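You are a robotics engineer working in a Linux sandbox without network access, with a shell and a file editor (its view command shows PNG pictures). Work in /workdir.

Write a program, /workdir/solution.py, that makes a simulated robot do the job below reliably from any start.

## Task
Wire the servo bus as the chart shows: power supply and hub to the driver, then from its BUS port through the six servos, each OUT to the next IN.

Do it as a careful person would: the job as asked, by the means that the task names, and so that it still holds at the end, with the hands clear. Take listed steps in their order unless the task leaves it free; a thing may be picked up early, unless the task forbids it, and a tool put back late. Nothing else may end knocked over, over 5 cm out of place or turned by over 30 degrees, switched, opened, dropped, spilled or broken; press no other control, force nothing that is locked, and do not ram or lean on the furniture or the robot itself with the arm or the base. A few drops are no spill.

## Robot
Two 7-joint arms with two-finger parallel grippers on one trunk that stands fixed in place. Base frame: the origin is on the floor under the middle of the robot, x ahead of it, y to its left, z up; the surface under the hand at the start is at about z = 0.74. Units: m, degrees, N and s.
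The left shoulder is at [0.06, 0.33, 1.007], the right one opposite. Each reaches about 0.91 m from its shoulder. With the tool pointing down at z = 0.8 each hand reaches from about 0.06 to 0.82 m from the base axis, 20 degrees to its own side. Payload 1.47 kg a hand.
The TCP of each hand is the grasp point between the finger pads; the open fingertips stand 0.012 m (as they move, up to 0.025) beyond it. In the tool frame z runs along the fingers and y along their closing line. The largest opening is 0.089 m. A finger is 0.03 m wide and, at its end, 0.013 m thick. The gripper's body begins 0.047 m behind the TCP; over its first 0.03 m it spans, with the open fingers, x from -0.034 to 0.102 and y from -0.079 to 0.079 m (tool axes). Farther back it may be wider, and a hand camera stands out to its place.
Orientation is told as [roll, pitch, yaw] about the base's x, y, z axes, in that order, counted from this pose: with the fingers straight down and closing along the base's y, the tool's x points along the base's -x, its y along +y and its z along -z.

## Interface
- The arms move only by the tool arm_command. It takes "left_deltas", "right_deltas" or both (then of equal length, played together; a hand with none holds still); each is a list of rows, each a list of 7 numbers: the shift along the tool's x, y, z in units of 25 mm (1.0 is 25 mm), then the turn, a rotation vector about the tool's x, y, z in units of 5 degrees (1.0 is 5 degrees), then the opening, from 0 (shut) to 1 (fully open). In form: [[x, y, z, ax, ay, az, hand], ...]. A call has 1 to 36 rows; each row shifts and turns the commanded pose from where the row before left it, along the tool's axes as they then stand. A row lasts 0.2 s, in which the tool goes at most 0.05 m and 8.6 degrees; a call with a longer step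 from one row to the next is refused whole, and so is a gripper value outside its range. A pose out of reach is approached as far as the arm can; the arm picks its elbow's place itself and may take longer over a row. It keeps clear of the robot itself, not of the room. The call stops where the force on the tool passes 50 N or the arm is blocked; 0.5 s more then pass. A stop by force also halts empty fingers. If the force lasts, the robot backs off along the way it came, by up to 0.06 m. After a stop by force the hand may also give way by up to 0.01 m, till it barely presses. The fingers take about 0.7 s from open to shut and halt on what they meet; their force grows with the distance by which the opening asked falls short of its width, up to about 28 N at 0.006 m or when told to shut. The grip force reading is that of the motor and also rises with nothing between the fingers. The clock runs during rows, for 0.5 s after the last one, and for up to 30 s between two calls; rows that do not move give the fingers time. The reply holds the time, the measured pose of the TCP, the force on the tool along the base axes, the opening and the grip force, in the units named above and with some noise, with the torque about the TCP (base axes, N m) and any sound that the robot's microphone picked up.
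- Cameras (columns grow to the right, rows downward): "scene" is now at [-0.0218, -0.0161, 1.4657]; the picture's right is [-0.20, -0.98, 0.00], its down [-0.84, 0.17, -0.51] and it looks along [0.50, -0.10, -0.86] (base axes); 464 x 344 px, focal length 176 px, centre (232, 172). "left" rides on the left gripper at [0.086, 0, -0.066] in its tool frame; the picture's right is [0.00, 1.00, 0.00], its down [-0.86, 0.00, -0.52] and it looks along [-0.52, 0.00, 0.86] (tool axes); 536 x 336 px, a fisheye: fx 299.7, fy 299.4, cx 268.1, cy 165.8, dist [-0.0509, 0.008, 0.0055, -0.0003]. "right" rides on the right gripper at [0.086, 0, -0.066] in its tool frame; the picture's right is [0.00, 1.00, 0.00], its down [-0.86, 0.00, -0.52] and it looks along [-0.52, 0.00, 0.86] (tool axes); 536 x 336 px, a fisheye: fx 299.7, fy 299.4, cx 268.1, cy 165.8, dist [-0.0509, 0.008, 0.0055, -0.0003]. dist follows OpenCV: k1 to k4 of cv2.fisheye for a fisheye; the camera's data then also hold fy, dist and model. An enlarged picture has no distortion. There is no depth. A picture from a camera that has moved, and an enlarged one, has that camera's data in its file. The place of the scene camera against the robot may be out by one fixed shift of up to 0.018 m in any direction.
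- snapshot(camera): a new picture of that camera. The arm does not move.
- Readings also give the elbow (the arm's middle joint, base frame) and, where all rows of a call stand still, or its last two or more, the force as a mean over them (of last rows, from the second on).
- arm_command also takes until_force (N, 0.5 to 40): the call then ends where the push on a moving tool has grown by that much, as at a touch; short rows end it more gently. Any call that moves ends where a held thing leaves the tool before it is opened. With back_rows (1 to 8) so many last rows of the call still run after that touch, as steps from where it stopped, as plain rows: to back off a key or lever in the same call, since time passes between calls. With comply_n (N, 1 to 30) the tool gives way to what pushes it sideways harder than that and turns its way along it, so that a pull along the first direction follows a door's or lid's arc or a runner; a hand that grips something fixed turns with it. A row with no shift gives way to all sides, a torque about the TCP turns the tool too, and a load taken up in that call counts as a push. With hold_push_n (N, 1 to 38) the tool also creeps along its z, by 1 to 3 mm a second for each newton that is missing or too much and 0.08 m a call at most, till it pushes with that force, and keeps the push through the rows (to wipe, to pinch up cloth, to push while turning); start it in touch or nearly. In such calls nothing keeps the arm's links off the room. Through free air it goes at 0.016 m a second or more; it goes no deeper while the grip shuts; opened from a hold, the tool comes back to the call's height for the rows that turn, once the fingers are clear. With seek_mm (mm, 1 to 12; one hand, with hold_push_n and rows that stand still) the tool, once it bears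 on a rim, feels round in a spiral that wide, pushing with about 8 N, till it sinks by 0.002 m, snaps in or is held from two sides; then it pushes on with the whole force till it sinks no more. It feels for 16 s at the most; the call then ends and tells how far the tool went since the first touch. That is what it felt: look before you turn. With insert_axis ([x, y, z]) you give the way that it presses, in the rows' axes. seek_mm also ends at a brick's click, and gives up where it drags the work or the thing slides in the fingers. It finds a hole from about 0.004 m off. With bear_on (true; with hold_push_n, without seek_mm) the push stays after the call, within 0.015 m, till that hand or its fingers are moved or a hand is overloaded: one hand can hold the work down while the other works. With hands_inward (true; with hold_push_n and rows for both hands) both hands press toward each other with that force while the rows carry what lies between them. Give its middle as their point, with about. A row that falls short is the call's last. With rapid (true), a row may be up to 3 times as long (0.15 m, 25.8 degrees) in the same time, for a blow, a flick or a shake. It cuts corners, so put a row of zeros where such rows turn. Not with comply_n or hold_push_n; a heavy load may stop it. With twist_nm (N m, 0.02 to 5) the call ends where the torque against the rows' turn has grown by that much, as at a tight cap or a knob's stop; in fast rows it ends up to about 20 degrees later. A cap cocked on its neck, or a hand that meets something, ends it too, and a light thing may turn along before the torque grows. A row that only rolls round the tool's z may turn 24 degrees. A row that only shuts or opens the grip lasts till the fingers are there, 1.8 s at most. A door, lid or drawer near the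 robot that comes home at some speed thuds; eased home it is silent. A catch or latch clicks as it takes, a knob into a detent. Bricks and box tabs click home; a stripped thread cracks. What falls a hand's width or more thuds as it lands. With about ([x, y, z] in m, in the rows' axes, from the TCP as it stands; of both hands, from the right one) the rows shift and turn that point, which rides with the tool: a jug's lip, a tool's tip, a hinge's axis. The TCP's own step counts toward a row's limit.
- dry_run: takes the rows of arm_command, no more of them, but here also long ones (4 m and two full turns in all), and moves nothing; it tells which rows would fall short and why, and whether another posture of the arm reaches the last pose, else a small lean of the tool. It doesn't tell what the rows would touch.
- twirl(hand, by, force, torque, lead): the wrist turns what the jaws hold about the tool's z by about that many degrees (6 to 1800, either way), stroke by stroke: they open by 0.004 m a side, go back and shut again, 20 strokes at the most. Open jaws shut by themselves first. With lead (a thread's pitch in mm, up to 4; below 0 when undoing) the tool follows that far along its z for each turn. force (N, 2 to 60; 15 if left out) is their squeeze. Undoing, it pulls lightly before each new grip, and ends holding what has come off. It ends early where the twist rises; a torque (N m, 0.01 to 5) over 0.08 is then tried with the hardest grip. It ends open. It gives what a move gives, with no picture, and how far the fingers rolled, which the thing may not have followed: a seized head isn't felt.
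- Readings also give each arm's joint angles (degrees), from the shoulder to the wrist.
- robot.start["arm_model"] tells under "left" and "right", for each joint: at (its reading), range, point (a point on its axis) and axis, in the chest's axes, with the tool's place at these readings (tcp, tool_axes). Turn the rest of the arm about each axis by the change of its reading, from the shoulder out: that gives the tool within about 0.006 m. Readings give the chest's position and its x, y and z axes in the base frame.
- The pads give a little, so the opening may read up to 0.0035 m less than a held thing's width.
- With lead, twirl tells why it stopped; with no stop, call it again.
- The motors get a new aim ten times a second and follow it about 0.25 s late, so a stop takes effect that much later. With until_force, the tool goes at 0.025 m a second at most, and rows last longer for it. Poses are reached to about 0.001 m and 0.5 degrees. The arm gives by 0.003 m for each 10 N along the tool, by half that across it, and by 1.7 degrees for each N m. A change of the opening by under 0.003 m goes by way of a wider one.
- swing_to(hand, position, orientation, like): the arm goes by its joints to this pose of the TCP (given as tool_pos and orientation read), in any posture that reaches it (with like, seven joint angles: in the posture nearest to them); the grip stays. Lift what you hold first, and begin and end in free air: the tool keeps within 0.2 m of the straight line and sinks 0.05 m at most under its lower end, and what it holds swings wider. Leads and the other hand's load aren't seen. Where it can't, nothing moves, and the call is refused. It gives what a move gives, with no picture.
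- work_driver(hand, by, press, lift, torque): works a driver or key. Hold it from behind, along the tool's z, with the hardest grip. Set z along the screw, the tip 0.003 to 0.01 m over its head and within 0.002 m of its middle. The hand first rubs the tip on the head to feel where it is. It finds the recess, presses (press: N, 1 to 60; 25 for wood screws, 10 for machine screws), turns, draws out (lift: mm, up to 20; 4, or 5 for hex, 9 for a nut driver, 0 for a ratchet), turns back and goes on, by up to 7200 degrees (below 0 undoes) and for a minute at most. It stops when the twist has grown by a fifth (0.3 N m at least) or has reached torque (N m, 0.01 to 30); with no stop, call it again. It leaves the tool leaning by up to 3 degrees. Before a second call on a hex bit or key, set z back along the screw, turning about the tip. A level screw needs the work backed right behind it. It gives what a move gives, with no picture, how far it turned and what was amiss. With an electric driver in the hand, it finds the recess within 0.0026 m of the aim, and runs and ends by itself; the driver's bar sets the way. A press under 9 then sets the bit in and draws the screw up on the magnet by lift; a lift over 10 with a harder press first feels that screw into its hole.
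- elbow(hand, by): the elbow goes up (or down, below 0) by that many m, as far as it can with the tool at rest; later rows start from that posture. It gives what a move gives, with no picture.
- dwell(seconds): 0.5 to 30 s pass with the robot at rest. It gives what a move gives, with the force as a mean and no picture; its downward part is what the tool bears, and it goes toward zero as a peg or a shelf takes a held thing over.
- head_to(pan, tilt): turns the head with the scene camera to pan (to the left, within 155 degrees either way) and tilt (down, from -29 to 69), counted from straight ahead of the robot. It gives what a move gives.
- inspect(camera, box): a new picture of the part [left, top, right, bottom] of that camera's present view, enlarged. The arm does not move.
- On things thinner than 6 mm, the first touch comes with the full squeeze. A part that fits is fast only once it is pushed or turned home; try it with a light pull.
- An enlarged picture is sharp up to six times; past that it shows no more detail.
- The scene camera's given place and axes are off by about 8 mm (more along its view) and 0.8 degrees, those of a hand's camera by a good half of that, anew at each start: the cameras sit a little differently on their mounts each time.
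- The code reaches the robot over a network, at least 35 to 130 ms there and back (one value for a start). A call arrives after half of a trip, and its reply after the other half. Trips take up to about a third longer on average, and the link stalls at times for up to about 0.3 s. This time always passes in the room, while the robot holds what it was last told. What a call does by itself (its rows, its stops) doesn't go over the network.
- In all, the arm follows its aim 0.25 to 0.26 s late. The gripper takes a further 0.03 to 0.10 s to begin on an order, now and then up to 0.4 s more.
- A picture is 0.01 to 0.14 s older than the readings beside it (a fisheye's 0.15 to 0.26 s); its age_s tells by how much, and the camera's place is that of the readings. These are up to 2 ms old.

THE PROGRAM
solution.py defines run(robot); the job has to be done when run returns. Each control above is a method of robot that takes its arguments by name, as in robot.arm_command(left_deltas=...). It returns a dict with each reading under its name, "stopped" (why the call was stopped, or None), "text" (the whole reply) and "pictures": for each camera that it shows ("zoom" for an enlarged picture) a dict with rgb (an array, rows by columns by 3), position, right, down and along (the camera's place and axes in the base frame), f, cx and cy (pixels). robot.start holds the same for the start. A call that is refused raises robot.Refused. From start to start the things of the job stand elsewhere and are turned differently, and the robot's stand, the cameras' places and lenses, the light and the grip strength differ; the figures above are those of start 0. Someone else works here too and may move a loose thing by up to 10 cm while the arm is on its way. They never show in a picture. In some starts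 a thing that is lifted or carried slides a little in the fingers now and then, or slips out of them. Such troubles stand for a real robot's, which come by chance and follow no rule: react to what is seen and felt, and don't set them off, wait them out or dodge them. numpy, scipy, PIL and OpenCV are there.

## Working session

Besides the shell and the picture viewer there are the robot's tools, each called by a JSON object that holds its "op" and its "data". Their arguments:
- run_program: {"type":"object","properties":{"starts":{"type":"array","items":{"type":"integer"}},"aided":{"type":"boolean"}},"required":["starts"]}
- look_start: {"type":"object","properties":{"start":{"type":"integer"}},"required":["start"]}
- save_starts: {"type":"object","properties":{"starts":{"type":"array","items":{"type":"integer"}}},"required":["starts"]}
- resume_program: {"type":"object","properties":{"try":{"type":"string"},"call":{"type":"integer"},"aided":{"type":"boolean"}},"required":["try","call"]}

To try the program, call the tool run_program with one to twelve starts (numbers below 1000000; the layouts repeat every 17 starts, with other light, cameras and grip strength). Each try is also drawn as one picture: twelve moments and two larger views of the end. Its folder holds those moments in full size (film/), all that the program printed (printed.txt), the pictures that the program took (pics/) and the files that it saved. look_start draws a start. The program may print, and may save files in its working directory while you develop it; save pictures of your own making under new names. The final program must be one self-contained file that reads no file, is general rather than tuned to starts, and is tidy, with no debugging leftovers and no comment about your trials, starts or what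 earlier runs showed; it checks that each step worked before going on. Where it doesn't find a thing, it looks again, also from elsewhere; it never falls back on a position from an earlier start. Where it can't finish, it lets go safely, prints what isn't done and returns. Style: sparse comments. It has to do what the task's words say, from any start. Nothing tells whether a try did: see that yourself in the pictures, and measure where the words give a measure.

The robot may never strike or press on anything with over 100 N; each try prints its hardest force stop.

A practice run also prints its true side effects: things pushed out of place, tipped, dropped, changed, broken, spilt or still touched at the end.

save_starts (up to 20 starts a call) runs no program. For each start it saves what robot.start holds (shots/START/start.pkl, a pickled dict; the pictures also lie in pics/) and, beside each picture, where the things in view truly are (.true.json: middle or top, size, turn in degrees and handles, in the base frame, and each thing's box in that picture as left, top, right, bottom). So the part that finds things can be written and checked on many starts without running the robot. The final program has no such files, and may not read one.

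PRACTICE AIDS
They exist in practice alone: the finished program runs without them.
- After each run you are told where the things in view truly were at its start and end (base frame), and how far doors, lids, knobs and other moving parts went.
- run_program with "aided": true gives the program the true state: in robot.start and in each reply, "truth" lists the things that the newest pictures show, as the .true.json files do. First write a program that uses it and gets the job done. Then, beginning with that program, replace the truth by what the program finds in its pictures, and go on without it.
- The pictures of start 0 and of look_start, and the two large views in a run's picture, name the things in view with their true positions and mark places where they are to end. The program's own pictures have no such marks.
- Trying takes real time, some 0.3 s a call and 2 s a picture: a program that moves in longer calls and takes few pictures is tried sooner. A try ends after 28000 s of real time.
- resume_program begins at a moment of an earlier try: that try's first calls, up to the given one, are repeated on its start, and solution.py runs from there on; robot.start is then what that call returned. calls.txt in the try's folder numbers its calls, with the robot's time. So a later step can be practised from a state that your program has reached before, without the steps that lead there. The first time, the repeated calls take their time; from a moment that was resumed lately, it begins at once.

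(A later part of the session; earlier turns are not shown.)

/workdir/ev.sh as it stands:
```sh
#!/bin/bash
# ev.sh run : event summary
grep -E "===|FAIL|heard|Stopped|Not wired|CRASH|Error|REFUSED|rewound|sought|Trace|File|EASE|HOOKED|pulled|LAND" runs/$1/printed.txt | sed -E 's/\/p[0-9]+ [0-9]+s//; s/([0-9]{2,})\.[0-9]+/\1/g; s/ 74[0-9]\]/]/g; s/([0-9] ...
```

```bash
cd /workdir; cat src/a_base.py; cat src/dev.py
```

```text
"""Wires the servo bus: finds the rail, calibrates both hand cameras on its ports, then plugs the leads in one by one."""
import functools
import itertools

import cv2
import numpy as np
from scipy.ndimage import map_coordinates
from scipy.optimize import least_squares
from scipy.spatial.transform import Rotation

HANDS = ("left", "right")
SIDE = {"left": 1.0, "right": -1.0}
DOWN = np.diag([-1.0, 1.0, -1.0])
UP = np.array([0.0, 0.0, 1.0])
AHEAD = np.array([1.0, 0.0, 0.0])
FULL_OPEN = 0.089
FINGER_REACH = 0.025
TABLE_GUESS = 0.74
PORT_HEIGHT = 0.0342
FULL_STRETCH = 0.628
# Two postures with the last joint wound either way: for turning the hand outward, and inward.
POSTURES = {1: [30, 0, -15, 115, 0, 70, -150], -1: [-70, -50, 60, 120, 45, 80, 140]}

# Name, kind and offset along the rail from the driver's USB port.
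PORTS = {"supply OUT": ("power", 0.185), "hub USB": ("usb", 0.105), "driver DC": ("power", 0.040),
         "driver USB": ("usb", 0.0), "driver BUS": ("servo", -0.040)}
for _k in range(6):
    PORTS[f"servo {_k + 1} IN"] = ("servo", -0.106 - 0.088 * _k)
    PORTS[f"servo {_k + 1} OUT"] = ("servo", -0.134 - 0.088 * _k)
LINKS = [("supply OUT", "driver DC"), ("hub USB", "driver USB"), ("driver BUS", "servo 1 IN")]
LINKS += [(f"servo {k} OUT", f"servo {k + 1} IN") for k in range(1, 6)]
RIMS = {"power": (0.0072, 0.0072), "usb": (0.0140, 0.0063), "servo": (0.0115, 0.0062)}
# Front (from the devices' faces) and height of the devices, their name plates and the chart.
RAIL_PROFILE = [(0.0, 0.061), (0.025, 0.101), (0.075, 0.27)]

# Plug bodies: width, height, edge radius. Noses: length, width, height, edge radius.
BODIES = {"power": (0.013, 0.013, 0.002), "usb": (0.016, 0.012, 0.001), "servo": (0.013, 0.012, 0.001)}
NOSES = {"power": (0.010, 0.0055, 0.0055, 0.00275), "usb": (0.009, 0.012, 0.0045, 0.0003), "servo": (0.007, 0.0098, 0.0042, 0.0003)}
BODY_LENGTH = 0.022
TAIL = 0.019
CABLES = {"power": 0.280, "usb": 0.286, "servo": 0.212}


class Trouble(Exception):
    pass


def turn(rotvec):
    return Rotation.from_rotvec(rotvec).as_matrix()


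def euler(roll, pitch, yaw):
    return Rotation.from_euler("xyz", [roll, pitch, yaw], degrees=True).as_matrix()


def tool_axes(roll=0.0, pitch=0.0, yaw=0.0):
    return euler(roll, pitch, yaw) @ DOWN


def rotvec_of(R):
    return Rotation.from_matrix(R).as_rotvec()


def angle_of(R):
    return float(np.degrees(np.linalg.norm(rotvec_of(R))))


def unit(v):
    return v / (np.linalg.norm(v, axis=-1, keepdims=True) + 1e-12)


def wrap(deg):
    return (deg + 180.0) % 360.0 - 180.0


class Picture:
    """A picture with its camera; `mount` corrects the camera's seat in the tool frame."""

    def __init__(self, data, tool=None, mount=None):
        self.data, self.tool, self.rgb = data, tool, data.get("rgb")
        self.f = data["f"]
        self.position = np.array(data["position"], float)
        self.axes = np.array([data["right"], data["down"], data["along"]], float).T
        if mount is not None:
            self.position = self.position + tool @ mount[:3]
            self.axes = turn(tool @ mount[3:]) @ self.axes

    def remounted(self, mount):
        return Picture(self.data, self.tool, mount)

    def project(self, points):
        d = self.data
        x, y, z = np.moveaxis((np.asarray(points) - self.position) @ self.axes, -1, 0)
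        if d.get("model") != "fisheye":
            z = np.maximum(z, 1e-4)
            return np.stack([d["cx"] + self.f * x / z, d["cy"] + self.f * y / z], -1)
        r = np.hypot(x, y) + 1e-12
        t = np.arctan2(r, z)
        t = t * np.polyval([*d["dist"][::-1], 1.0], np.minimum(t, 1.3) ** 2) / r
        return np.stack([d["cx"] + self.f * t * x, d["cy"] + d["fy"] * t * y], -1)

    def rays(self, pixels):
        d, pixels = self.data, np.asarray(pixels, float)
        x, y = (pixels[..., 0] - d["cx"]) / self.f, (pixels[..., 1] - d["cy"]) / d.get("fy", self.f)
        if d.get("model") == "fisheye":
            t = r = np.hypot(x, y) + 1e-12
            for _ in range(5):
                t = r / np.polyval([*d["dist"][::-1], 1.0], t ** 2)
            x, y = x * np.tan(t) / r, y * np.tan(t) / r
        return unit(np.stack([x, y, np.ones_like(x)], -1) @ self.axes.T)

    def at_height(self, pixels, z):
        rays = self.rays(pixels)
        return self.position + rays * ((z - self.position[2]) / np.minimum(rays[..., 2:], -1e-3))

    def inside(self, pixels, margin=0):
        rows, cols = self.rgb.shape[:2]
        u, v = pixels[..., 0], pixels[..., 1]
        return (u >= margin) & (u <= cols - 1 - margin) & (v >= margin) & (v <= rows - 1 - margin)

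    def sample(self, points, image=None):
        uv = self.project(points).astype(np.float32)
        image = self.rgb if image is None else image
        return cv2.remap(image, uv[..., 0], uv[..., 1], cv2.INTER_LINEAR, borderMode=cv2.BORDER_REPLICATE), self.inside(uv)


class Rig:
    """The arms and cameras; keeps track of the commanded poses and of what was heard."""

    def __init__(self, robot):
        self.robot, self.state, self.sounds = robot, robot.start, []
        self.aim = {h: self.pose(h) for h in HANDS}
        self.width = {h: min(self.state[h + "_opening"], FULL_OPEN) for h in HANDS}
        self.mount = {h: np.zeros(6) for h in HANDS}
        self.lens, self.shoulder = {}, {}
        for h in HANDS:
            data = {k: v for k, v in robot.start["pictures"][h].items() if k != "rgb"}
            view, (p, R) = Picture(data), self.pose(h)
            self.lens[h] = (data, R.T @ (view.position - p), R.T @ view.axes)
            self.shoulder[h] = np.add(robot.start["chest position"], robot.start["arm_model"][h]["point"][0])

    def pose(self, hand):
        return np.array(self.state[hand + "_tool_pos"]), tool_axes(*self.state[hand + "_orientation"])

    def force(self, hand):
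        return np.array(self.state.get(hand + "_mean force", self.state[hand + "_ft_force"]))

    def opening(self, hand):
        return self.state[hand + "_opening"]

    def call(self, name, **arguments):
        reply = getattr(self.robot, name)(**arguments)
        self.sounds += [line for line in reply["text"].split("\n") if line.startswith("heard")]
        for line in reply["text"].split("\n"):  #dbg
            if line.startswith("heard"): note(line)  #dbg
        if "left_tool_pos" in reply:
            self.state = reply
        return reply

    def heard(self, sound, since=0):
        return any(sound in line for line in self.sounds[since:])

    def stretch(self, hand, p, R):
        """How far the wrist would be from the shoulder."""
        x, y, z = (p - 0.247 * R[:, 2] - self.shoulder[hand]) @ R
        return float(np.hypot(np.hypot(x, y) - 0.076, z))

    def rows(self, hand, stops, step, spin_step=8.0):
        rows, (p, R) = [], self.aim[hand]
        grip = float(np.clip(self.width[hand] / FULL_OPEN, 0, 1))
        for goal, axes in stops:
            spin = rotvec_of(R.T @ axes)
            n = int(max(1, np.ceil(np.linalg.norm(goal - p) / step - 1e-6), np.ceil(np.degrees(np.linalg.norm(spin)) / spin_step)))
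            for _ in range(n):
                rows.append([float(x) for x in (*(R.T @ (goal - p) / n / 0.025), *(np.degrees(spin) / n / 5), grip)])
                R = R @ turn(spin / n)
            p, R = goal, axes
        return rows

    def reaches(self, hand, stops):
        plans = (self.rows(hand, stops, step, 200 * step) for step in (0.05, 0.1, 0.2, 2.0))
        try:
            reply = self.call("dry_run", **{hand + "_deltas": next(rows for rows in plans if len(rows) <= 36)})
        except self.robot.Refused:
            return False
        if "fall short" in reply["text"]: note("dry", reply["text"][:150])  #dbg
        return "fall short" not in reply["text"]

    def follow(self, paths, step=0.04, settle=2, **options):
        """Moves hands through lists of poses. Returns whether they got there."""
        paths = {h: [(np.array(p, float), R) for p, R in stops] for h, stops in paths.items()}
        plans = {h: self.rows(h, stops, step) for h, stops in paths.items()}
        count = max(map(len, plans.values())) + settle
        for rows in plans.values():
            rows += [[0.0] * 6 + [rows[-1][6]]] * (count - len(rows))
        for k in range(0, count, 36):
            if self.call("arm_command", **{h + "_deltas": r[k:k + 36] for h, r in plans.items()}, **options)["stopped"]:
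                break
        arrived = not self.state["stopped"]
        for h, stops in paths.items():
            (p, R), (goal, axes) = self.pose(h), stops[-1]
            note(h, "at", p, self.state[h + "_orientation"], "off", np.round((p - goal) * 1000, 1), "F", self.force(h), "open", self.opening(h), self.state["stopped"] or "")  #dbg
            if self.state["stopped"] or np.linalg.norm(p - goal) > 0.008 or angle_of(R.T @ axes) > 3:
                self.aim[h], arrived = (p, R), False
            elif np.linalg.norm(self.force(h)) > 2.5:
                self.aim[h] = (goal, axes)
            else:
                self.aim[h] = (goal + 0.3 * (p - goal), axes @ turn(0.3 * rotvec_of(axes.T @ R)))
        return arrived

    def move(self, hand, p, R=None, **options):
        return self.follow({hand: [(p, self.aim[hand][1] if R is None else R)]}, **options)

    def shift(self, hand, by, **options):
        return self.move(hand, self.aim[hand][0] + by, **options)

    def grip(self, hand, width):
        self.width[hand] = width
        self.call("arm_command", **{hand + "_deltas": [[0.0] * 6 + [float(width / FULL_OPEN)]] * 2})
        note(hand, "grip", width * 1000, "->", self.opening(hand) * 1000, self.state[hand + "_grasp_force"], "F", self.force(hand))  #dbg

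    def camera(self, hand, pose=None):
        p, R = pose or self.pose(hand)
        data, seat, axes = self.lens[hand]
        right, down, along = (R @ axes).T
        return Picture(dict(data, position=p + R @ seat, right=right, down=down, along=along), R, self.mount[hand])

    def picture(self, data, camera):
        return Picture(data, self.pose(camera)[1], self.mount[camera]) if camera in HANDS else Picture(data)

    def snapshot(self, camera):
        return self.picture(self.call("snapshot", camera=camera)["pictures"][camera], camera)

    def zoom(self, hand, point, half):
        """An enlarged picture of `half` pixels round a point."""
        rows, cols = self.robot.start["pictures"][hand]["rgb"].shape[:2]
        u, v = self.camera(hand).project(point)
        u, v = int(np.clip(u, half, cols - half)), int(np.clip(v, half, rows - half))
        reply = self.call("inspect", camera=hand, box=[u - half, v - half, u + half, v + half])
        return self.picture(reply["pictures"]["zoom"], hand)

    def fingers(self, hand):
        """Corners of the boxes that the fingers fill now."""
        p, R = self.pose(hand)
        return [p + np.array(list(itertools.product(*box))) @ R.T for box in finger_boxes(self.opening(hand), 0.0015)]


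def finger_boxes(width, margin=0.0):
    h, tip = width / 2, FINGER_REACH - 0.013 * (width / FULL_OPEN) ** 3
    right = [((-0.015, 0.015), (h, h + 0.007), (tip - 0.04, tip)),
             ((-0.010, 0.010), (h, h + 0.014), (tip - 0.045, tip - 0.007)),
             ((-0.014, 0.014), (h, h + 0.022), (tip - 0.072, tip - 0.038)),
             ((-0.010, 0.010), (h, h + 0.033), (tip - 0.068, tip - 0.052))]
    boxes = np.array(right + [(x, (-y[1], -y[0]), z) for x, y, z in right])
    return boxes + [-margin, margin]


@functools.lru_cache(None)
def hand_points(width):
    """Points all over the gripper, in the tool frame."""
    body = [((-0.008, 0.008), (-0.085, 0.085), (-0.085, -0.043)), ((-0.028, 0.028), (-0.053, 0.053), (-0.16, -0.047)),
            ((-0.058, -0.02), (-0.02, 0.02), (-0.12, -0.08)), ((0.03, 0.11), (-0.016, 0.016), (-0.12, -0.062))]
    return np.vstack([list(itertools.product(*(np.linspace(a, b, 2 + int((b - a) / 0.01)) for a, b in box)))
                      for box in [*finger_boxes(width), *body]])


import pickle as _pickle, time as _time, traceback as _tb
_T0 = [_time.time()]
_ROB = [None]
_CAP = 1500
class _Cap(BaseException): pass
def note(*a):
    def f(x):
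        if isinstance(x, (float, np.floating)): return f"{x:.4g}"
        if isinstance(x, (np.ndarray, list, tuple)): return "[" + " ".join(f(y) for y in x) + "]"
        return str(x)
    r = _ROB[0]
    print(f"#{r.n if r else 0}/p{r.np if r else 0} {_time.time() - _T0[0]:.0f}s", *[f(x) for x in a], flush=True)
def draw_board(B,plugs,scale=1):
    im=np.ascontiguousarray(B.rgb[...,::-1]).copy(); im[~B.seen]//=3
    im=cv2.resize(im,None,fx=scale,fy=scale,interpolation=cv2.INTER_CUBIC)
    P=lambda xy:((B.cells(xy)[...,::-1]+0.5)*scale*16).astype(np.int32)
    for p in plugs:
        pts=np.array([[.011,.0065,0],[.02,0,0],[.011,-.0065,0],[-.011,-.0065,0],[-.011,.0065,0]])
        cv2.polylines(im,[P(B.flatten(p.p+pts@p.R.T))],True,(0,255,0) if p.mate else (255,0,255),1,cv2.LINE_AA,4)
        if p.path is not None and (p.side>0 or not p.mate): [cv2.circle(im,tuple(int(c) for c in q),10,(255,255,0),-1,cv2.LINE_AA,4) for q in P(p.path)[::2]]
    im=im[::-1,::-1].copy()
    for p in plugs:
        u,v=np.array(im.shape[1::-1])-P(B.flatten(p.p))//16
        cv2.putText(im,f"{p.score*100:.0f}",(int(u)+8,int(v)),0,0.35,(0,0,0),1,cv2.LINE_AA)
    return im
def draw_fit(pic,plug,im=None,col=(0,255,0)):
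    im=np.ascontiguousarray(pic.rgb[...,::-1]).copy() if im is None else im
    pts,n,_=plug.outline(pic); uv=pic.project(plug.p+pts@plug.R.T)
    for (u,v),k in zip(uv,n): cv2.circle(im,(int(u*16),int(v*16)),20,col,-1,cv2.LINE_AA,4)
    return im
def _save(tag, im):
    r = _ROB[0]; cv2.imwrite(f"d{r.n if r else 0:04d}_{tag}.jpg", im, [cv2.IMWRITE_JPEG_QUALITY, 90])
def debug_board(view):
    im = draw_board(view.board, list(view.fixed.values()) + view.loose)
    im[(abs(view.wired - 0.008) < 0.0005)[::-1, ::-1]] = (0, 200, 255)
    _save("board", im)
_FITS = []
def debug_fit(picture, plug, name=""):
    _FITS.append((_ROB[0].n if _ROB[0] else 0, picture.position, picture.axes, plug.kind, plug.p, plug.R, plug.score, name))
    _save(name.replace(" ", "") + ("seat" if name else "fit"), draw_fit(picture, plug)[::-1, ::-1])
class _Recorder:
    def __init__(self, robot):
        self._r, self.start, self.Refused, self.log, self.n, self.np = robot, robot.start, robot.Refused, [], 0, 0
        self.log.append(("start", {}, robot.start))
    def __getattr__(self, name):
        def call(**kw):
            try:
                r = getattr(self._r, name)(**kw)
            except self.Refused as e:
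                self.log.append((name, kw, {"refused": str(e)})); note("REFUSED", name, str(e)); raise
            self.n += 1
            if self.n > _CAP: raise _Cap()
            s = dict(r); s["pictures"] = {}
            for c, p in r["pictures"].items():
                self.np += 1
                s["pictures"][c] = dict(p, rgb=cv2.imencode(".png", p["rgb"])[1])
            self.log.append((name, kw, s))
            return r
        return call
_run = run
def run(robot):
    rec = _Recorder(robot); _ROB[0] = rec; _T0[0] = _time.time()
    try:
        _run(rec)
    except BaseException:
        print("CRASH"); print(_tb.format_exc())
    finally:
        _pickle.dump(rec.log, open("log.pkl", "wb"))
        _pickle.dump(_FITS, open("fits.pkl", "wb"))
        print(" " * 3000)
```

```bash
cd /workdir; cat src/c_vision.py
```

```text
def ramp(x, low, high):
    return np.clip((x - low) / (high - low), 0, 1).astype(np.float32)


def ring(x, width, height, radius):
    corners = [(1, 1), (-1, 1), (-1, -1), (1, -1)]
    return [[x, sy * (width / 2 - radius) + radius * np.cos(a), sz * (height / 2 - radius) + radius * np.sin(a)]
            for k, (sy, sz) in enumerate(corners) for a in np.radians(90 * k + np.array([0, 30, 60, 90]))]


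def disc(x, radius):
    return ring(x, 2 * radius, 2 * radius, radius)


def plug_parts(kind):
    """Nose, body, strain relief and cable stub as convex point sets: x along the plug, from the body's middle."""
    (w, h, r), (length, *nose) = BODIES[kind], NOSES[kind]
    half, edge = BODY_LENGTH / 2, 0.5 * r
    body = [ring(s * (half - edge), w, h, r) + ring(s * half, w - 2 * edge, h - 2 * edge, r - edge) for s in (-1, 1)]
    return [np.array(ring(half, *nose) + ring(half + length, *nose)), np.vstack(body),
            np.array(disc(-half, 0.0041) + disc(-TAIL, 0.0026)), np.array(disc(-TAIL, 0.0018) + disc(-TAIL - 0.005, 0.0018))]


PARTS = {kind: plug_parts(kind) for kind in BODIES}


class Plug:
    def __init__(self, kind, p, R, score=0.0, port=None):
        self.kind, self.p, self.R, self.score, self.port = kind, np.array(p, float), R, score, port
        self.mate, self.path, self.reverse, self.doubt, self.side = None, None, None, 0.0, 1

    @property
    def yaw(self):
        return float(np.degrees(np.arctan2(self.R[1, 0], self.R[0, 0])))

    @property
    def tilt(self):
        return float(-np.degrees(np.arcsin(self.R[2, 0])))

    @property
    def tip(self):
        return self.point(BODY_LENGTH / 2 + NOSES[self.kind][0])

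    @property
    def crossed(self):
        """Whether the cable lies over itself."""
        return bool(self.mate) and np.linalg.norm(self.path[:, None] - self.path, axis=2)[np.triu_indices(len(self.path), 12)].min() < 0.003

    def point(self, ahead):
        return self.p + ahead * self.R[:, 0]

    def lies_as(self, other, within=0.005):
        return np.linalg.norm(self.p - other.p) < within and abs(wrap(self.yaw - other.yaw)) < 12

    def outline(self, picture, spacing=0.0007):
        """Visible edge points in the plug's frame, their outward normals in the picture, and which lie on the silhouette."""
        parts, hulls, found = PARTS[self.kind], [], []
        for k, part in enumerate(parts):
            uv = picture.project(self.p + part @ self.R.T).astype(np.float32)
            order = cv2.convexHull(uv, returnPoints=False)[:, 0]
            hulls.append(uv[order])
            loop = np.r_[order, order[0]]
            edges = np.diff(uv[loop], axis=0)
            along = np.r_[0, np.cumsum(np.linalg.norm(edges, axis=1))]
            at = np.arange(0, along[-1], spacing * picture.f / np.linalg.norm(self.p - picture.position))
            points = np.stack([np.interp(at, along, c) for c in part[loop].T], -1)
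            normals = unit(edges[np.searchsorted(along, at, side="right") - 1, ::-1] * [1, -1])
            found += [(k, point, normal) for point, normal in zip(points, normals) if point[0] > -TAIL - 0.004 and (k or not self.port)]
        eye, keep = (picture.position - self.p) @ self.R[:, 0], []
        for (k, point, normal), (u, v) in zip(found, picture.project(self.p + np.array([f[1] for f in found]) @ self.R.T)):
            within = [j for j, hull in enumerate(hulls) if j != k and cv2.pointPolygonTest(hull, (float(u), float(v)), False) >= 0]
            if not any((eye < parts[min(j, k)][:, 0].min()) == (j > k) for j in within):
                keep.append((point, normal, not within and k < 3))
        return tuple(map(np.array, zip(*keep)))


def refine(picture, plug, spread, flanks=1.0):
    """Fits the plug's outline to the picture's edges.
    `spread`: likely errors along the line of sight, sideways and across both (m); of roll, tilt and yaw (deg)."""
    sight = unit(plug.p - picture.position)
    side = unit(plug.R[:, 1] - sight * (sight @ plug.R[:, 1]))
    frame = np.c_[sight, side, np.cross(sight, side)]
    prior = np.r_[spread[:3], np.radians(spread[3:])]
    scale = picture.f / np.linalg.norm(plug.p - picture.position)
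    colours = log_colours(picture.rgb)
    top = plug.p + np.array([[[x, y, 0.006] for x in np.linspace(-0.008, 0.008, 9)] for y in (-0.003, 0, 0.003)]) @ plug.R.T
    off = colours - np.median(picture.sample(top, colours)[0], axis=(0, 1))
    light = off.mean(2, keepdims=True)
    alike = np.exp(-(light[..., 0] / 0.7) ** 2 - ((off - light) ** 2).sum(2) / (0.45 if plug.kind == "usb" else 0.2) ** 2)
    layers = np.dstack([colours, alike]).astype(np.float32)
    reach = np.r_[prior[:3], prior[3:] * [0.007, 0.012, 0.015]]
    random = np.random.default_rng(0)
    tries = np.vstack([np.zeros(6), 1.2 * random.standard_normal((5000, 6))])

    def posed(v):
        return plug.p + (v[..., :3] * prior[:3]) @ frame.T, plug.R @ turn(v[..., 3:] * prior[3:])

    for blur, survivors in ((6e-4, 200), (5e-4, 150), (4e-4, 100), (3e-4, 60), (2.5e-4, 30), (2e-4, 15), (2e-4, 8), (2e-4, 8)):
        image = cv2.GaussianBlur(layers, (0, 0), max(0.7, 0.7 * blur * scale))
        points, normals, outer = Plug(plug.kind, *posed(tries[0]), port=plug.port).outline(picture)
        weights = np.where(abs(points[:, 1]) > BODIES[plug.kind][0] / 2 - 0.0004, flanks, 1.0)
        p, R = posed(tries)
        pixels = picture.project(p[:, None] + points @ R.transpose(0, 2, 1)).astype(np.float32)
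        step = (max(1.0, blur * scale) * normals).astype(np.float32)
        jump = np.subtract(*(cv2.remap(image, pixels + s, None, cv2.INTER_LINEAR, borderMode=cv2.BORDER_REPLICATE) for s in (-step, step)))
        edge = np.linalg.norm(jump[..., :3], axis=-1)
        fits = (edge / (edge + 0.12) + 0.3 * outer * jump[..., 3]) @ weights / weights.sum()
        order = np.argsort(0.006 * (tries ** 2).sum(1) - fits)[:survivors]
        best = tries[order]
        noise = np.minimum(0.7 * blur / reach, 0.5) * random.standard_normal((1500, 6)) * random.uniform(0.2, 1.5, (1500, 1))
        tries = np.vstack([best, best[random.integers(0, survivors, 1500)] + noise])
    return Plug(plug.kind, *posed(best[0]), float(fits[order[0]]), plug.port)


def covered(picture, plug):
    """The share of the plug's top that something else hides."""
    width, height, _ = BODIES[plug.kind]
    x, y = np.mgrid[-0.017:0.0091:0.0005, -1:1.01:0.1]
    body = x > -0.0095
    top = np.stack([x, y * np.where(body, width / 2 - 0.0018, 0.0012), np.where(x > -0.011, height / 2, 0.003)], -1)
    colours = picture.sample(plug.p + top @ plug.R.T, log_colours(cv2.GaussianBlur(picture.rgb, (0, 0), 1.0)))[0]
    r, g, b = np.moveaxis(colours - np.median(colours[body], axis=0), -1, 0)
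    other = {"power": abs(r - b) > 0.7, "usb": (r - b > 0.9) | (r - b > 0.2) & (b < -0.6), "servo": (abs(r - b) > 0.6) | (g < -1.2)}
    return float(other[plug.kind].mean())


def plug_in_port(picture, seat):
    """The plug that sits in a port, even askew or partly out; None if there is none."""
    best = None
    for yaw, out in ((0, 0), (0, 0.004), (14, 0.002), (-14, 0.002), (28, 0.004), (-28, 0.004)):
        R = euler(0, 0, yaw)
        guess = Plug(seat.kind, seat.point(0.014) - (0.014 + out) * R[:, 0], R, port=seat.port)
        plug = refine(picture, guess, [0.001, 0.0008 + 0.3 * out, 0.002, 3, 5, 6])
        best = plug if best is None or plug.score > best.score else best
        if best.score > 0.7:
            break
    return best if best.score > 0.52 else None


def colour_maps(colours):
    """How much each pixel looks like each kind's plug and cable, from its log colour against the table's."""
    r, g, b = np.moveaxis(colours, -1, 0)
    blue, red = ramp(b - r, 0.6, 1.1), ramp(r - g, 0.12, 0.38)
    white = ramp(b - r, 0.06, 0.24) * ramp(g, -0.4, -0.15) * (1 - blue)
    black = ramp(1.5 * (b - r) - g, 0.45, 0.85) * ramp(-g, 0.15, 0.4) * (1 - blue) * (1 - red)
    dark = ramp(-g, 0.35, 0.7) * ramp(b - r, -0.15, 0.1) * (1 - blue) * (1 - red)
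    return {"servo": (white, red), "usb": (blue, ramp(b - r, 0.45, 0.85)), "power": (black, np.minimum(1.4 * dark, 1))}


class Board:
    """A picture laid flat on the table in front of the rail."""

    def __init__(self, picture, rail, low, high, res, hidden=()):
        self.picture, self.table, self.z, self.res = picture, rail.table, rail.table + 0.006, res
        self.low = np.array(low[:2], float)
        x, y = np.mgrid[low[0]:high[0]:res, low[1]:high[1]:res]
        self.grid = np.stack([x, y, np.full_like(x, self.z)], -1)
        cover = np.zeros(picture.rgb.shape[:2], np.uint8)
        for points in hidden:
            cv2.fillConvexPoly(cover, cv2.convexHull(picture.project(points).astype(np.int32)), 255)
        self.rgb, seen = picture.sample(self.grid)
        self.seen = seen & (picture.sample(self.grid, cover)[0] == 0)
        colours = log_colours(self.rgb)
        table = self.seen & (x < rail.origin[0] - 0.005)
        warm = table & (colours[..., 0] - colours[..., 2] > 0.15)
        colours -= np.median(colours[warm if warm.sum() > 50 else table | ~table.any()], axis=0)
        wood = (table & (np.ptp(colours, axis=2) < 0.12) & (colours[..., 1] > -0.7)).astype(np.float32)
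        shade, share = (cv2.blur(m, (int(0.03 / res),) * 2) for m in (colours[..., 1] * wood, wood))
        self.maps = colour_maps(colours - (shade / (share + 0.02))[..., None])
        rows, cols = (wood.sum(k) > 0.3 * table.sum(k) for k in (1, 0))
        self.floor = np.outer(rows.cumsum(), cols.cumsum() * cols[::-1].cumsum()[::-1]) == 0
        self.on_table = self.seen & ~self.floor & (x < rail.origin[0] + 0.003)
        self.clutter = np.max([self.floor] + [m for pair in self.maps.values() for m in pair], axis=0) * self.seen
        self.maps["power"] = [m * ~self.floor for m in self.maps["power"]]

    def cells(self, xy):
        return (np.asarray(xy)[..., :2] - self.low) / self.res

    def read(self, image, xy, outside=0.0):
        cells = np.moveaxis(self.cells(xy), -1, 0)
        return map_coordinates(image, cells, order=1, cval=outside, prefilter=False)

    def area(self, image, plug, along, across):
        """The marked area (mm^2) in two strips, one to each side of the plug's axis."""
        x, y = np.mgrid[along[0]:along[1]:0.001, across[0] + 0.00025:across[1]:0.0005]
        spots = np.stack([np.r_[x, x], np.r_[y, -y], 0 * np.r_[x, x]], -1) @ euler(0, 0, plug.yaw).T + plug.p
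        return float(self.read(image, spots).sum() * 0.5)

    def beside(self, plug, gap=0.005):
        """How much lies where the fingers would come down."""
        half = BODIES[plug.kind][0] / 2
        return self.area(self.clutter, plug, (-0.023, 0.009), (half + 0.002, half + gap + 0.009))

    def outside(self, outlines):
        """Each cell's distance from these outlines, negative within them."""
        mask = np.ones(self.seen.shape, np.uint8)
        for outline in outlines:
            cv2.fillConvexPoly(mask, cv2.convexHull(self.cells(outline)[:, ::-1].astype(np.int32)), 0)
        return np.subtract(*(cv2.distanceTransform(m, cv2.DIST_L2, 5).clip(0, 999) for m in (mask, 1 - mask))) * self.res

    def flatten(self, points):
        rays = points - self.picture.position
        return points + rays * (self.z - points[..., 2:]) / rays[..., 2:]

    def stencils(self, plug, size):
        """Weights for the plug's shape and for the stub of cable behind it."""
        def draw(points):
            cells = (self.flatten(plug.p + points @ plug.R.T) - plug.p)[:, 1::-1] / self.res + size
            image = np.zeros((2 * size + 1,) * 2, np.uint8)
            return cv2.fillConvexPoly(image, cv2.convexHull((cells * 16).astype(np.int32)), 1, shift=4)

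        def grown(image, by):
            return cv2.dilate(image, cv2.getStructuringElement(cv2.MORPH_ELLIPSE, (2 * round(by / self.res) + 1,) * 2))

        nose, body, cone = map(draw, PARTS[plug.kind][:3])
        stub = draw(np.array(disc(-TAIL - 0.001, 0.001) + disc(-TAIL - 0.011, 0.001)))
        inside = (body | cone | nose if plug.kind == "servo" else body | cone).astype(np.float32)
        border = (grown(body | cone | nose, 0.003) > (body | cone | nose | grown(stub, 0.002))).astype(np.float32)
        return inside / inside.sum() - border / border.sum(), stub.astype(np.float32) / int(stub.sum())

    def maps_without(self, kind, plugs=()):
        shapes, cables = (m * self.seen for m in self.maps[kind])
        outlines = [self.flatten(p.p + part @ p.R.T) for p in plugs for part in PARTS[kind][:3]]
        return shapes * (self.outside(outlines) > 0), cables

    def match(self, kind, maps, near, span, yaws):
        """The best flat-lying plug within `span` of a place."""
        size, span = int(0.036 / self.res), int(span / self.res)
        middle = np.round(self.cells(near))
        patches = [cv2.getRectSubPix(m, (2 * (size + span) + 1,) * 2, (float(middle[1]), float(middle[0]))) for m in maps]
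        centre, best = np.r_[self.low + middle * self.res, self.table + BODIES[kind][1] / 2], None
        for yaw in yaws:
            plug = Plug(kind, centre, euler(0, 0, yaw))
            shape, stub = (cv2.matchTemplate(p, s, cv2.TM_CCORR) for p, s in zip(patches, self.stencils(plug, size)))
            scores = 0.8 * shape + 0.2 * stub
            cell = np.unravel_index(scores.argmax(), scores.shape)
            if best is None or scores[cell] > best.score:
                best = Plug(kind, centre + np.r_[np.array(cell) - span, 0] * self.res, plug.R, float(scores[cell]))
        return best

    def plugs(self, kind, seated=()):
        """The loose plugs of a kind. A second pass, with the first finds blanked out, gets those that touch them."""
        def fitted(rough, others, back=0):
            return self.match(kind, self.maps_without(kind, others), rough.p, 0.004, rough.yaw + back + np.arange(-8, 9, 2))

        found, plugs, taken = [], [], [self.flatten(s.point(-0.004)) for s in seated]
        for _ in range(2):
            maps = self.maps_without(kind, found)
            blobs = np.subtract(*(cv2.GaussianBlur(maps[0] * self.on_table, (0, 0), size / self.res) for size in (0.004, 0.02)))
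            tops = (blobs > 0.3) & (blobs >= cv2.dilate(blobs, np.ones((int(0.012 / self.res),) * 2))) & self.on_table
            cells = sorted(map(tuple, np.argwhere(tops)), key=lambda c: -blobs[c])[:30]
            for rough in sorted((self.match(kind, maps, self.grid[c], 0.009, range(0, 360, 12)) for c in cells), key=lambda p: -p.score):
                if rough.score > 0.4 and all(np.linalg.norm((rough.p - t)[:2]) > 0.0125 for t in taken):
                    found += [plug for plug in [fitted(rough, found)] if plug.score > 0.48]
        for rough in found:
            plug, reverse = sorted((fitted(rough, [p for p in found if p is not rough], back) for back in (0, 180)), key=lambda p: -p.score)
            plug.reverse = reverse if reverse.score > plug.score - 0.09 else None
            plugs.append(plug)
        return [plug for plug in plugs if plug.score > 0.5]

    def trace(self, plugs, start):
        """Follows the cable from one plug; gives cost and path for each plug that it can end in."""
        ds, bends = 0.004, np.radians([-36, -25, -16, -9, -4, 0, 4, 9, 16, 25, 36])
        cable = cv2.GaussianBlur(self.maps[start.kind][1], (0, 0), 0.0007 / self.res)
        miss = np.where(self.seen, np.minimum(1 - 1.2 * cable, 1 - 0.6 * self.clutter).clip(0), 0.4)
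        tails = np.array([self.flatten(p.point(-TAIL))[:2] for p in plugs])
        heads = unit(np.array([self.flatten(p.point(0))[:2] for p in plugs]) - tails)
        me = plugs.index(start)
        paths, cost, bend = tails[me][None, None], np.zeros(1), np.zeros(1)
        angle, ends = np.array([np.arctan2(-heads[me, 1], -heads[me, 0])]), {}
        for step in range(int((CABLES[start.kind] + 0.06) / ds)):
            angles = angle[:, None] + bends
            strides = ds * np.stack([np.cos(angles), np.sin(angles)], -1)
            places = paths[:, None, -1] + strides
            costs = (cost[:, None] + self.read(miss, places, 0.4) + 0.5 * self.read(miss, places - strides / 2, 0.4)
                     + (bends / 0.7) ** 2 + ((bends - bend[:, None]) / 0.5) ** 2).ravel()
            order = np.argsort(costs)
            keys = np.c_[places.reshape(-1, 2) / 0.0012, angles.ravel() / 0.12].round().astype(np.int64) @ [1 << 40, 1 << 20, 1]
            order = order[np.sort(np.unique(keys[order], return_index=True)[1])][:500]
            parent = order // len(bends)
            paths = np.concatenate([paths[parent], places.reshape(-1, 1, 2)[order]], 1)
            cost, angle, bend = costs[order], angles.ravel()[order], bends[order % len(bends)]
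            gaps = np.linalg.norm(paths[:, None, -1] - tails, axis=-1)
            askew = 1 - np.stack([np.cos(angle), np.sin(angle)], -1) @ heads.T
            length = (step + 1) * ds
            if step == 25:
                start.path = paths[0]
            totals = cost[:, None] + (gaps / 0.003) ** 2 + 8 * askew + ((length - CABLES[start.kind]) / 0.014) ** 2
            for k in np.flatnonzero(gaps.min(0) < 0.007):
                i = totals[:, k].argmin()
                if k != me and totals[i, k] < ends.get(plugs[k], (np.inf,))[0]:
                    ends[plugs[k]] = (float(totals[i, k]), paths[i])
        return ends

    def pair(self, plugs, earlier=()):
        """Sets each plug's mate, path and side, and as doubt how nearly another pairing fits as well.
        Pairs that lie as they did among the `earlier` plugs are favoured."""
        readings = {p: [p] + [p.reverse] * bool(p.reverse) for p in plugs}
        every = [r for p in plugs for r in readings[p]]
        ends, alone = {r: self.trace(every, r) for r in every}, 15.0

        @functools.lru_cache(None)
        def link(first, second):
            options = [(np.inf,)]
            for a, b in itertools.product(readings[first], readings[second]):
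                known = max([1 - e.doubt for e in earlier if e.mate and e.lies_as(a) and e.mate.lies_as(b)], default=0)
                extra = 30 * (first.score - a.score + second.score - b.score) - 8 * known
                options += [(ends[x][y][0] + extra, a, b, ends[x][y][1][::way]) for x, y, way in ((a, b, 1), (b, a, -1)) if y in ends[x]]
            return min(options, key=lambda o: o[0])

        @functools.lru_cache(None)
        def pairings(rest):
            if not rest:
                return [(0.0, ())]
            a, options = rest[0], [(alone + c, pairs) for c, pairs in pairings(rest[1:])]
            for b in rest[1:]:
                if link(a, b)[0] < 2 * alone:
                    options += [(link(a, b)[0] + c, pairs + ((a, b),)) for c, pairs in pairings(tuple(p for p in rest[1:] if p is not b))]
            return sorted(options, key=lambda o: o[0])[:30]

        options = pairings(tuple(plugs))
        for a, b in options[0][1]:
            margin = min([c for c, pairs in options if (a, b) not in pairs], default=np.inf) - options[0][0]
            _, read_a, read_b, path = link(a, b)
            a.p, a.R, b.p, b.R = read_a.p, read_a.R, read_b.p, read_b.R
            steps = np.diff(path, axis=0)
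            headings = np.degrees(np.unwrap(np.arctan2(steps[:, 1], steps[:, 0])))
            a.side = 1 if headings[-1] - headings[0] + a.yaw - b.yaw > 0 else -1
            a.mate, a.path, b.mate, b.path, b.side = b, path, a, path[::-1], -a.side
            a.doubt = b.doubt = float(np.exp(-margin / 2))
            note("pair", a.port or a.p[:2] * 1000, a.yaw, b.port or b.p[:2] * 1000, b.yaw, "cost", link(a, b)[0], "len", len(path) * 4 - 4, "margin", margin)  #dbg
```

```bash
cd /workdir; ls runs | tail -8; for s in 157 159; do echo "--- $s"; ./ev.sh 034_start$s 150 | tail -70; done
```

```text
033_start183
033_start184
033_start186
033_start202
034_start157
034_start159
034_start161
034_start165
--- 157
 RW
#54 plug [605 288] 10 -> [544 244]
#70 plug [595 336] 12 -> [544 292]
#86 plug [675 273] -6 -> [520 160]
#101 plug [691 393] 24 -> driver DC
#111 INJECT half driver DC 6.1
#114 left at 6.8
#118 FAIL insert
#120 reclaim driver DC RW RW
#235 Traceback (most recent call last):
  File "solution.py", line 1742, in run
  File "solution.py", line 1724, in wire_all
  File "solution.py", line 1784, in _wire2
  File "solution.py", line 1701, in wire
  File "solution.py", line 1681, in step RW RW RW RW RW RW
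#356 Traceback (most recent call last):
  File "solution.py", line 1742, in run
  File "solution.py", line 1724, in wire_all
  File "solution.py", line 1784, in _wire2
  File "solution.py", line 1701, in wire
  File "solution.py", line 1681, in step
Not wired: supply OUT to driver DC.
Not wired: hub USB to driver USB.
Not wired: driver BUS to servo 1 IN.
Not wired: servo 1 OUT to servo 2 IN.
Not wired: servo 2 OUT to servo 3 IN.
Not wired: servo 3 OUT to servo 4 IN.
Not wired: servo 4 OUT to servo 5 IN.
Not wired: servo 5 OUT to servo 6 IN.
--- 159
#308 plug [547 41] -10 -> driver BUS
#318 INJECT half driver BUS 3.6
#321 left at 5.2
#325 FAIL insert
#327 reclaim driver BUS
#333 plug [646 45] -24 -> [589 41] trapped True
#334 tow [646 45] -24 at [606 63] -24 by [-57 8]
#343 plug [589 53] -20 -> driver BUS SNAP
#362 plug [529 -25] -72 -> servo 1 IN
#373 INJECT half servo 1 IN 4.4
#376 left at 5.1
#380 FAIL insert
#382 reclaim servo 1 IN
#388 plug [650 3.6] 22 -> servo 1 IN trapped True
#389 tow [650 3.6] 22 at [626 -5.7] 17 by [-61 -22]
#398 plug [586 -32] -24 -> servo 1 IN SNAP
#418 plug [600 -65] -16 -> servo 1 OUT
#427 INJECT full servo 1 OUT SNAP
#434 FAIL insert
#436 reclaim servo 1 OUT
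#439 reseat servo 1 OUT
#449 pulled -1.5 stopped in row 6 (left hand): the force on the tool changed by as much as was asked; the commanded pose now lies on the row's line, a
#456 plug [603 -127] -44 -> servo 2 IN
#465 INJECT half servo 2 IN 4
#468 left at 4.4
#472 FAIL insert
#474 reclaim servo 2 IN
#480 plug [657 -90] 0 -> servo 2 IN trapped True
#481 tow [657 -90] 0 at [633 -91] 0.6 by [-68 -19]
#490 plug [579 -129] -46 -> servo 2 IN SNAP
#512 plug [575 -189] 24 -> servo 2 OUT
#521 INJECT half servo 2 OUT 3.2
#524 left at 5.5
#528 FAIL insert
#530 reclaim servo 2 OUT
#533 reseat servo 2 OUT
#553 sought [651 -138 788] None
#561 sought [653 -137 790] stopped in row 3 (right hand): it sank and bears again, or is held from two sides; the commanded pose is now the measured o
#567 reclaim servo 2 OUT
#573 plug [539 -138] -10 -> servo 2 OUT
#590 sought [650 -133 792] None
#596 sought [648 -139 793] None
#606 sought [648 -137 792] None
#608 FAIL insert
#616 plug [552 -139] 26 -> servo 2 OUT SNAP
#634 plug [610 -197] -42 -> servo 3 IN
#637 FAIL take
#640 plug [610 -197] -38 -> servo 3 IN tries 1
#641 tow [610 -197] -38 at [593 -182] -39 by [-33 24]
#650 plug [534 -162] 166 -> servo 3 IN RW
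#655 FAIL take RW
#660 plug [534 -162] 164 -> servo 3 IN tries 1
#661 tow [534 -162] 164 at [571 -171] -14 by [43 -11]
#670 plug [554 -171] 178 -> servo 3 IN RW
#681 INJECT full servo 3 IN
#687 sought [651 -198 798] None
#693 sought [651 -196 788] None
#699 sought [653 -194 775] None
#700 pulled 4.7 None
#702 FAIL insert RW
#712 plug [540 -170] 8 -> servo 3 IN SNAP
#749 reseat servo 2 IN
#759 pulled 0.2 stopped in row 6 (left hand): the force on the tool changed by as much as was asked; the commanded pose now lies on the row's line, as
#769 END [driver BUS driver DC driver USB hub USB servo 1 IN servo 1 OUT servo 2 IN servo 2 OUT servo 3 IN supply OUT]
CRASH
Traceback (most recent call last):
  File "solution.py", line 1851, in run
  File "solution.py", line 1742, in run
  File "solution.py", line 1724, in wire_all
  File "solution.py", line 1783, in _wire2
```

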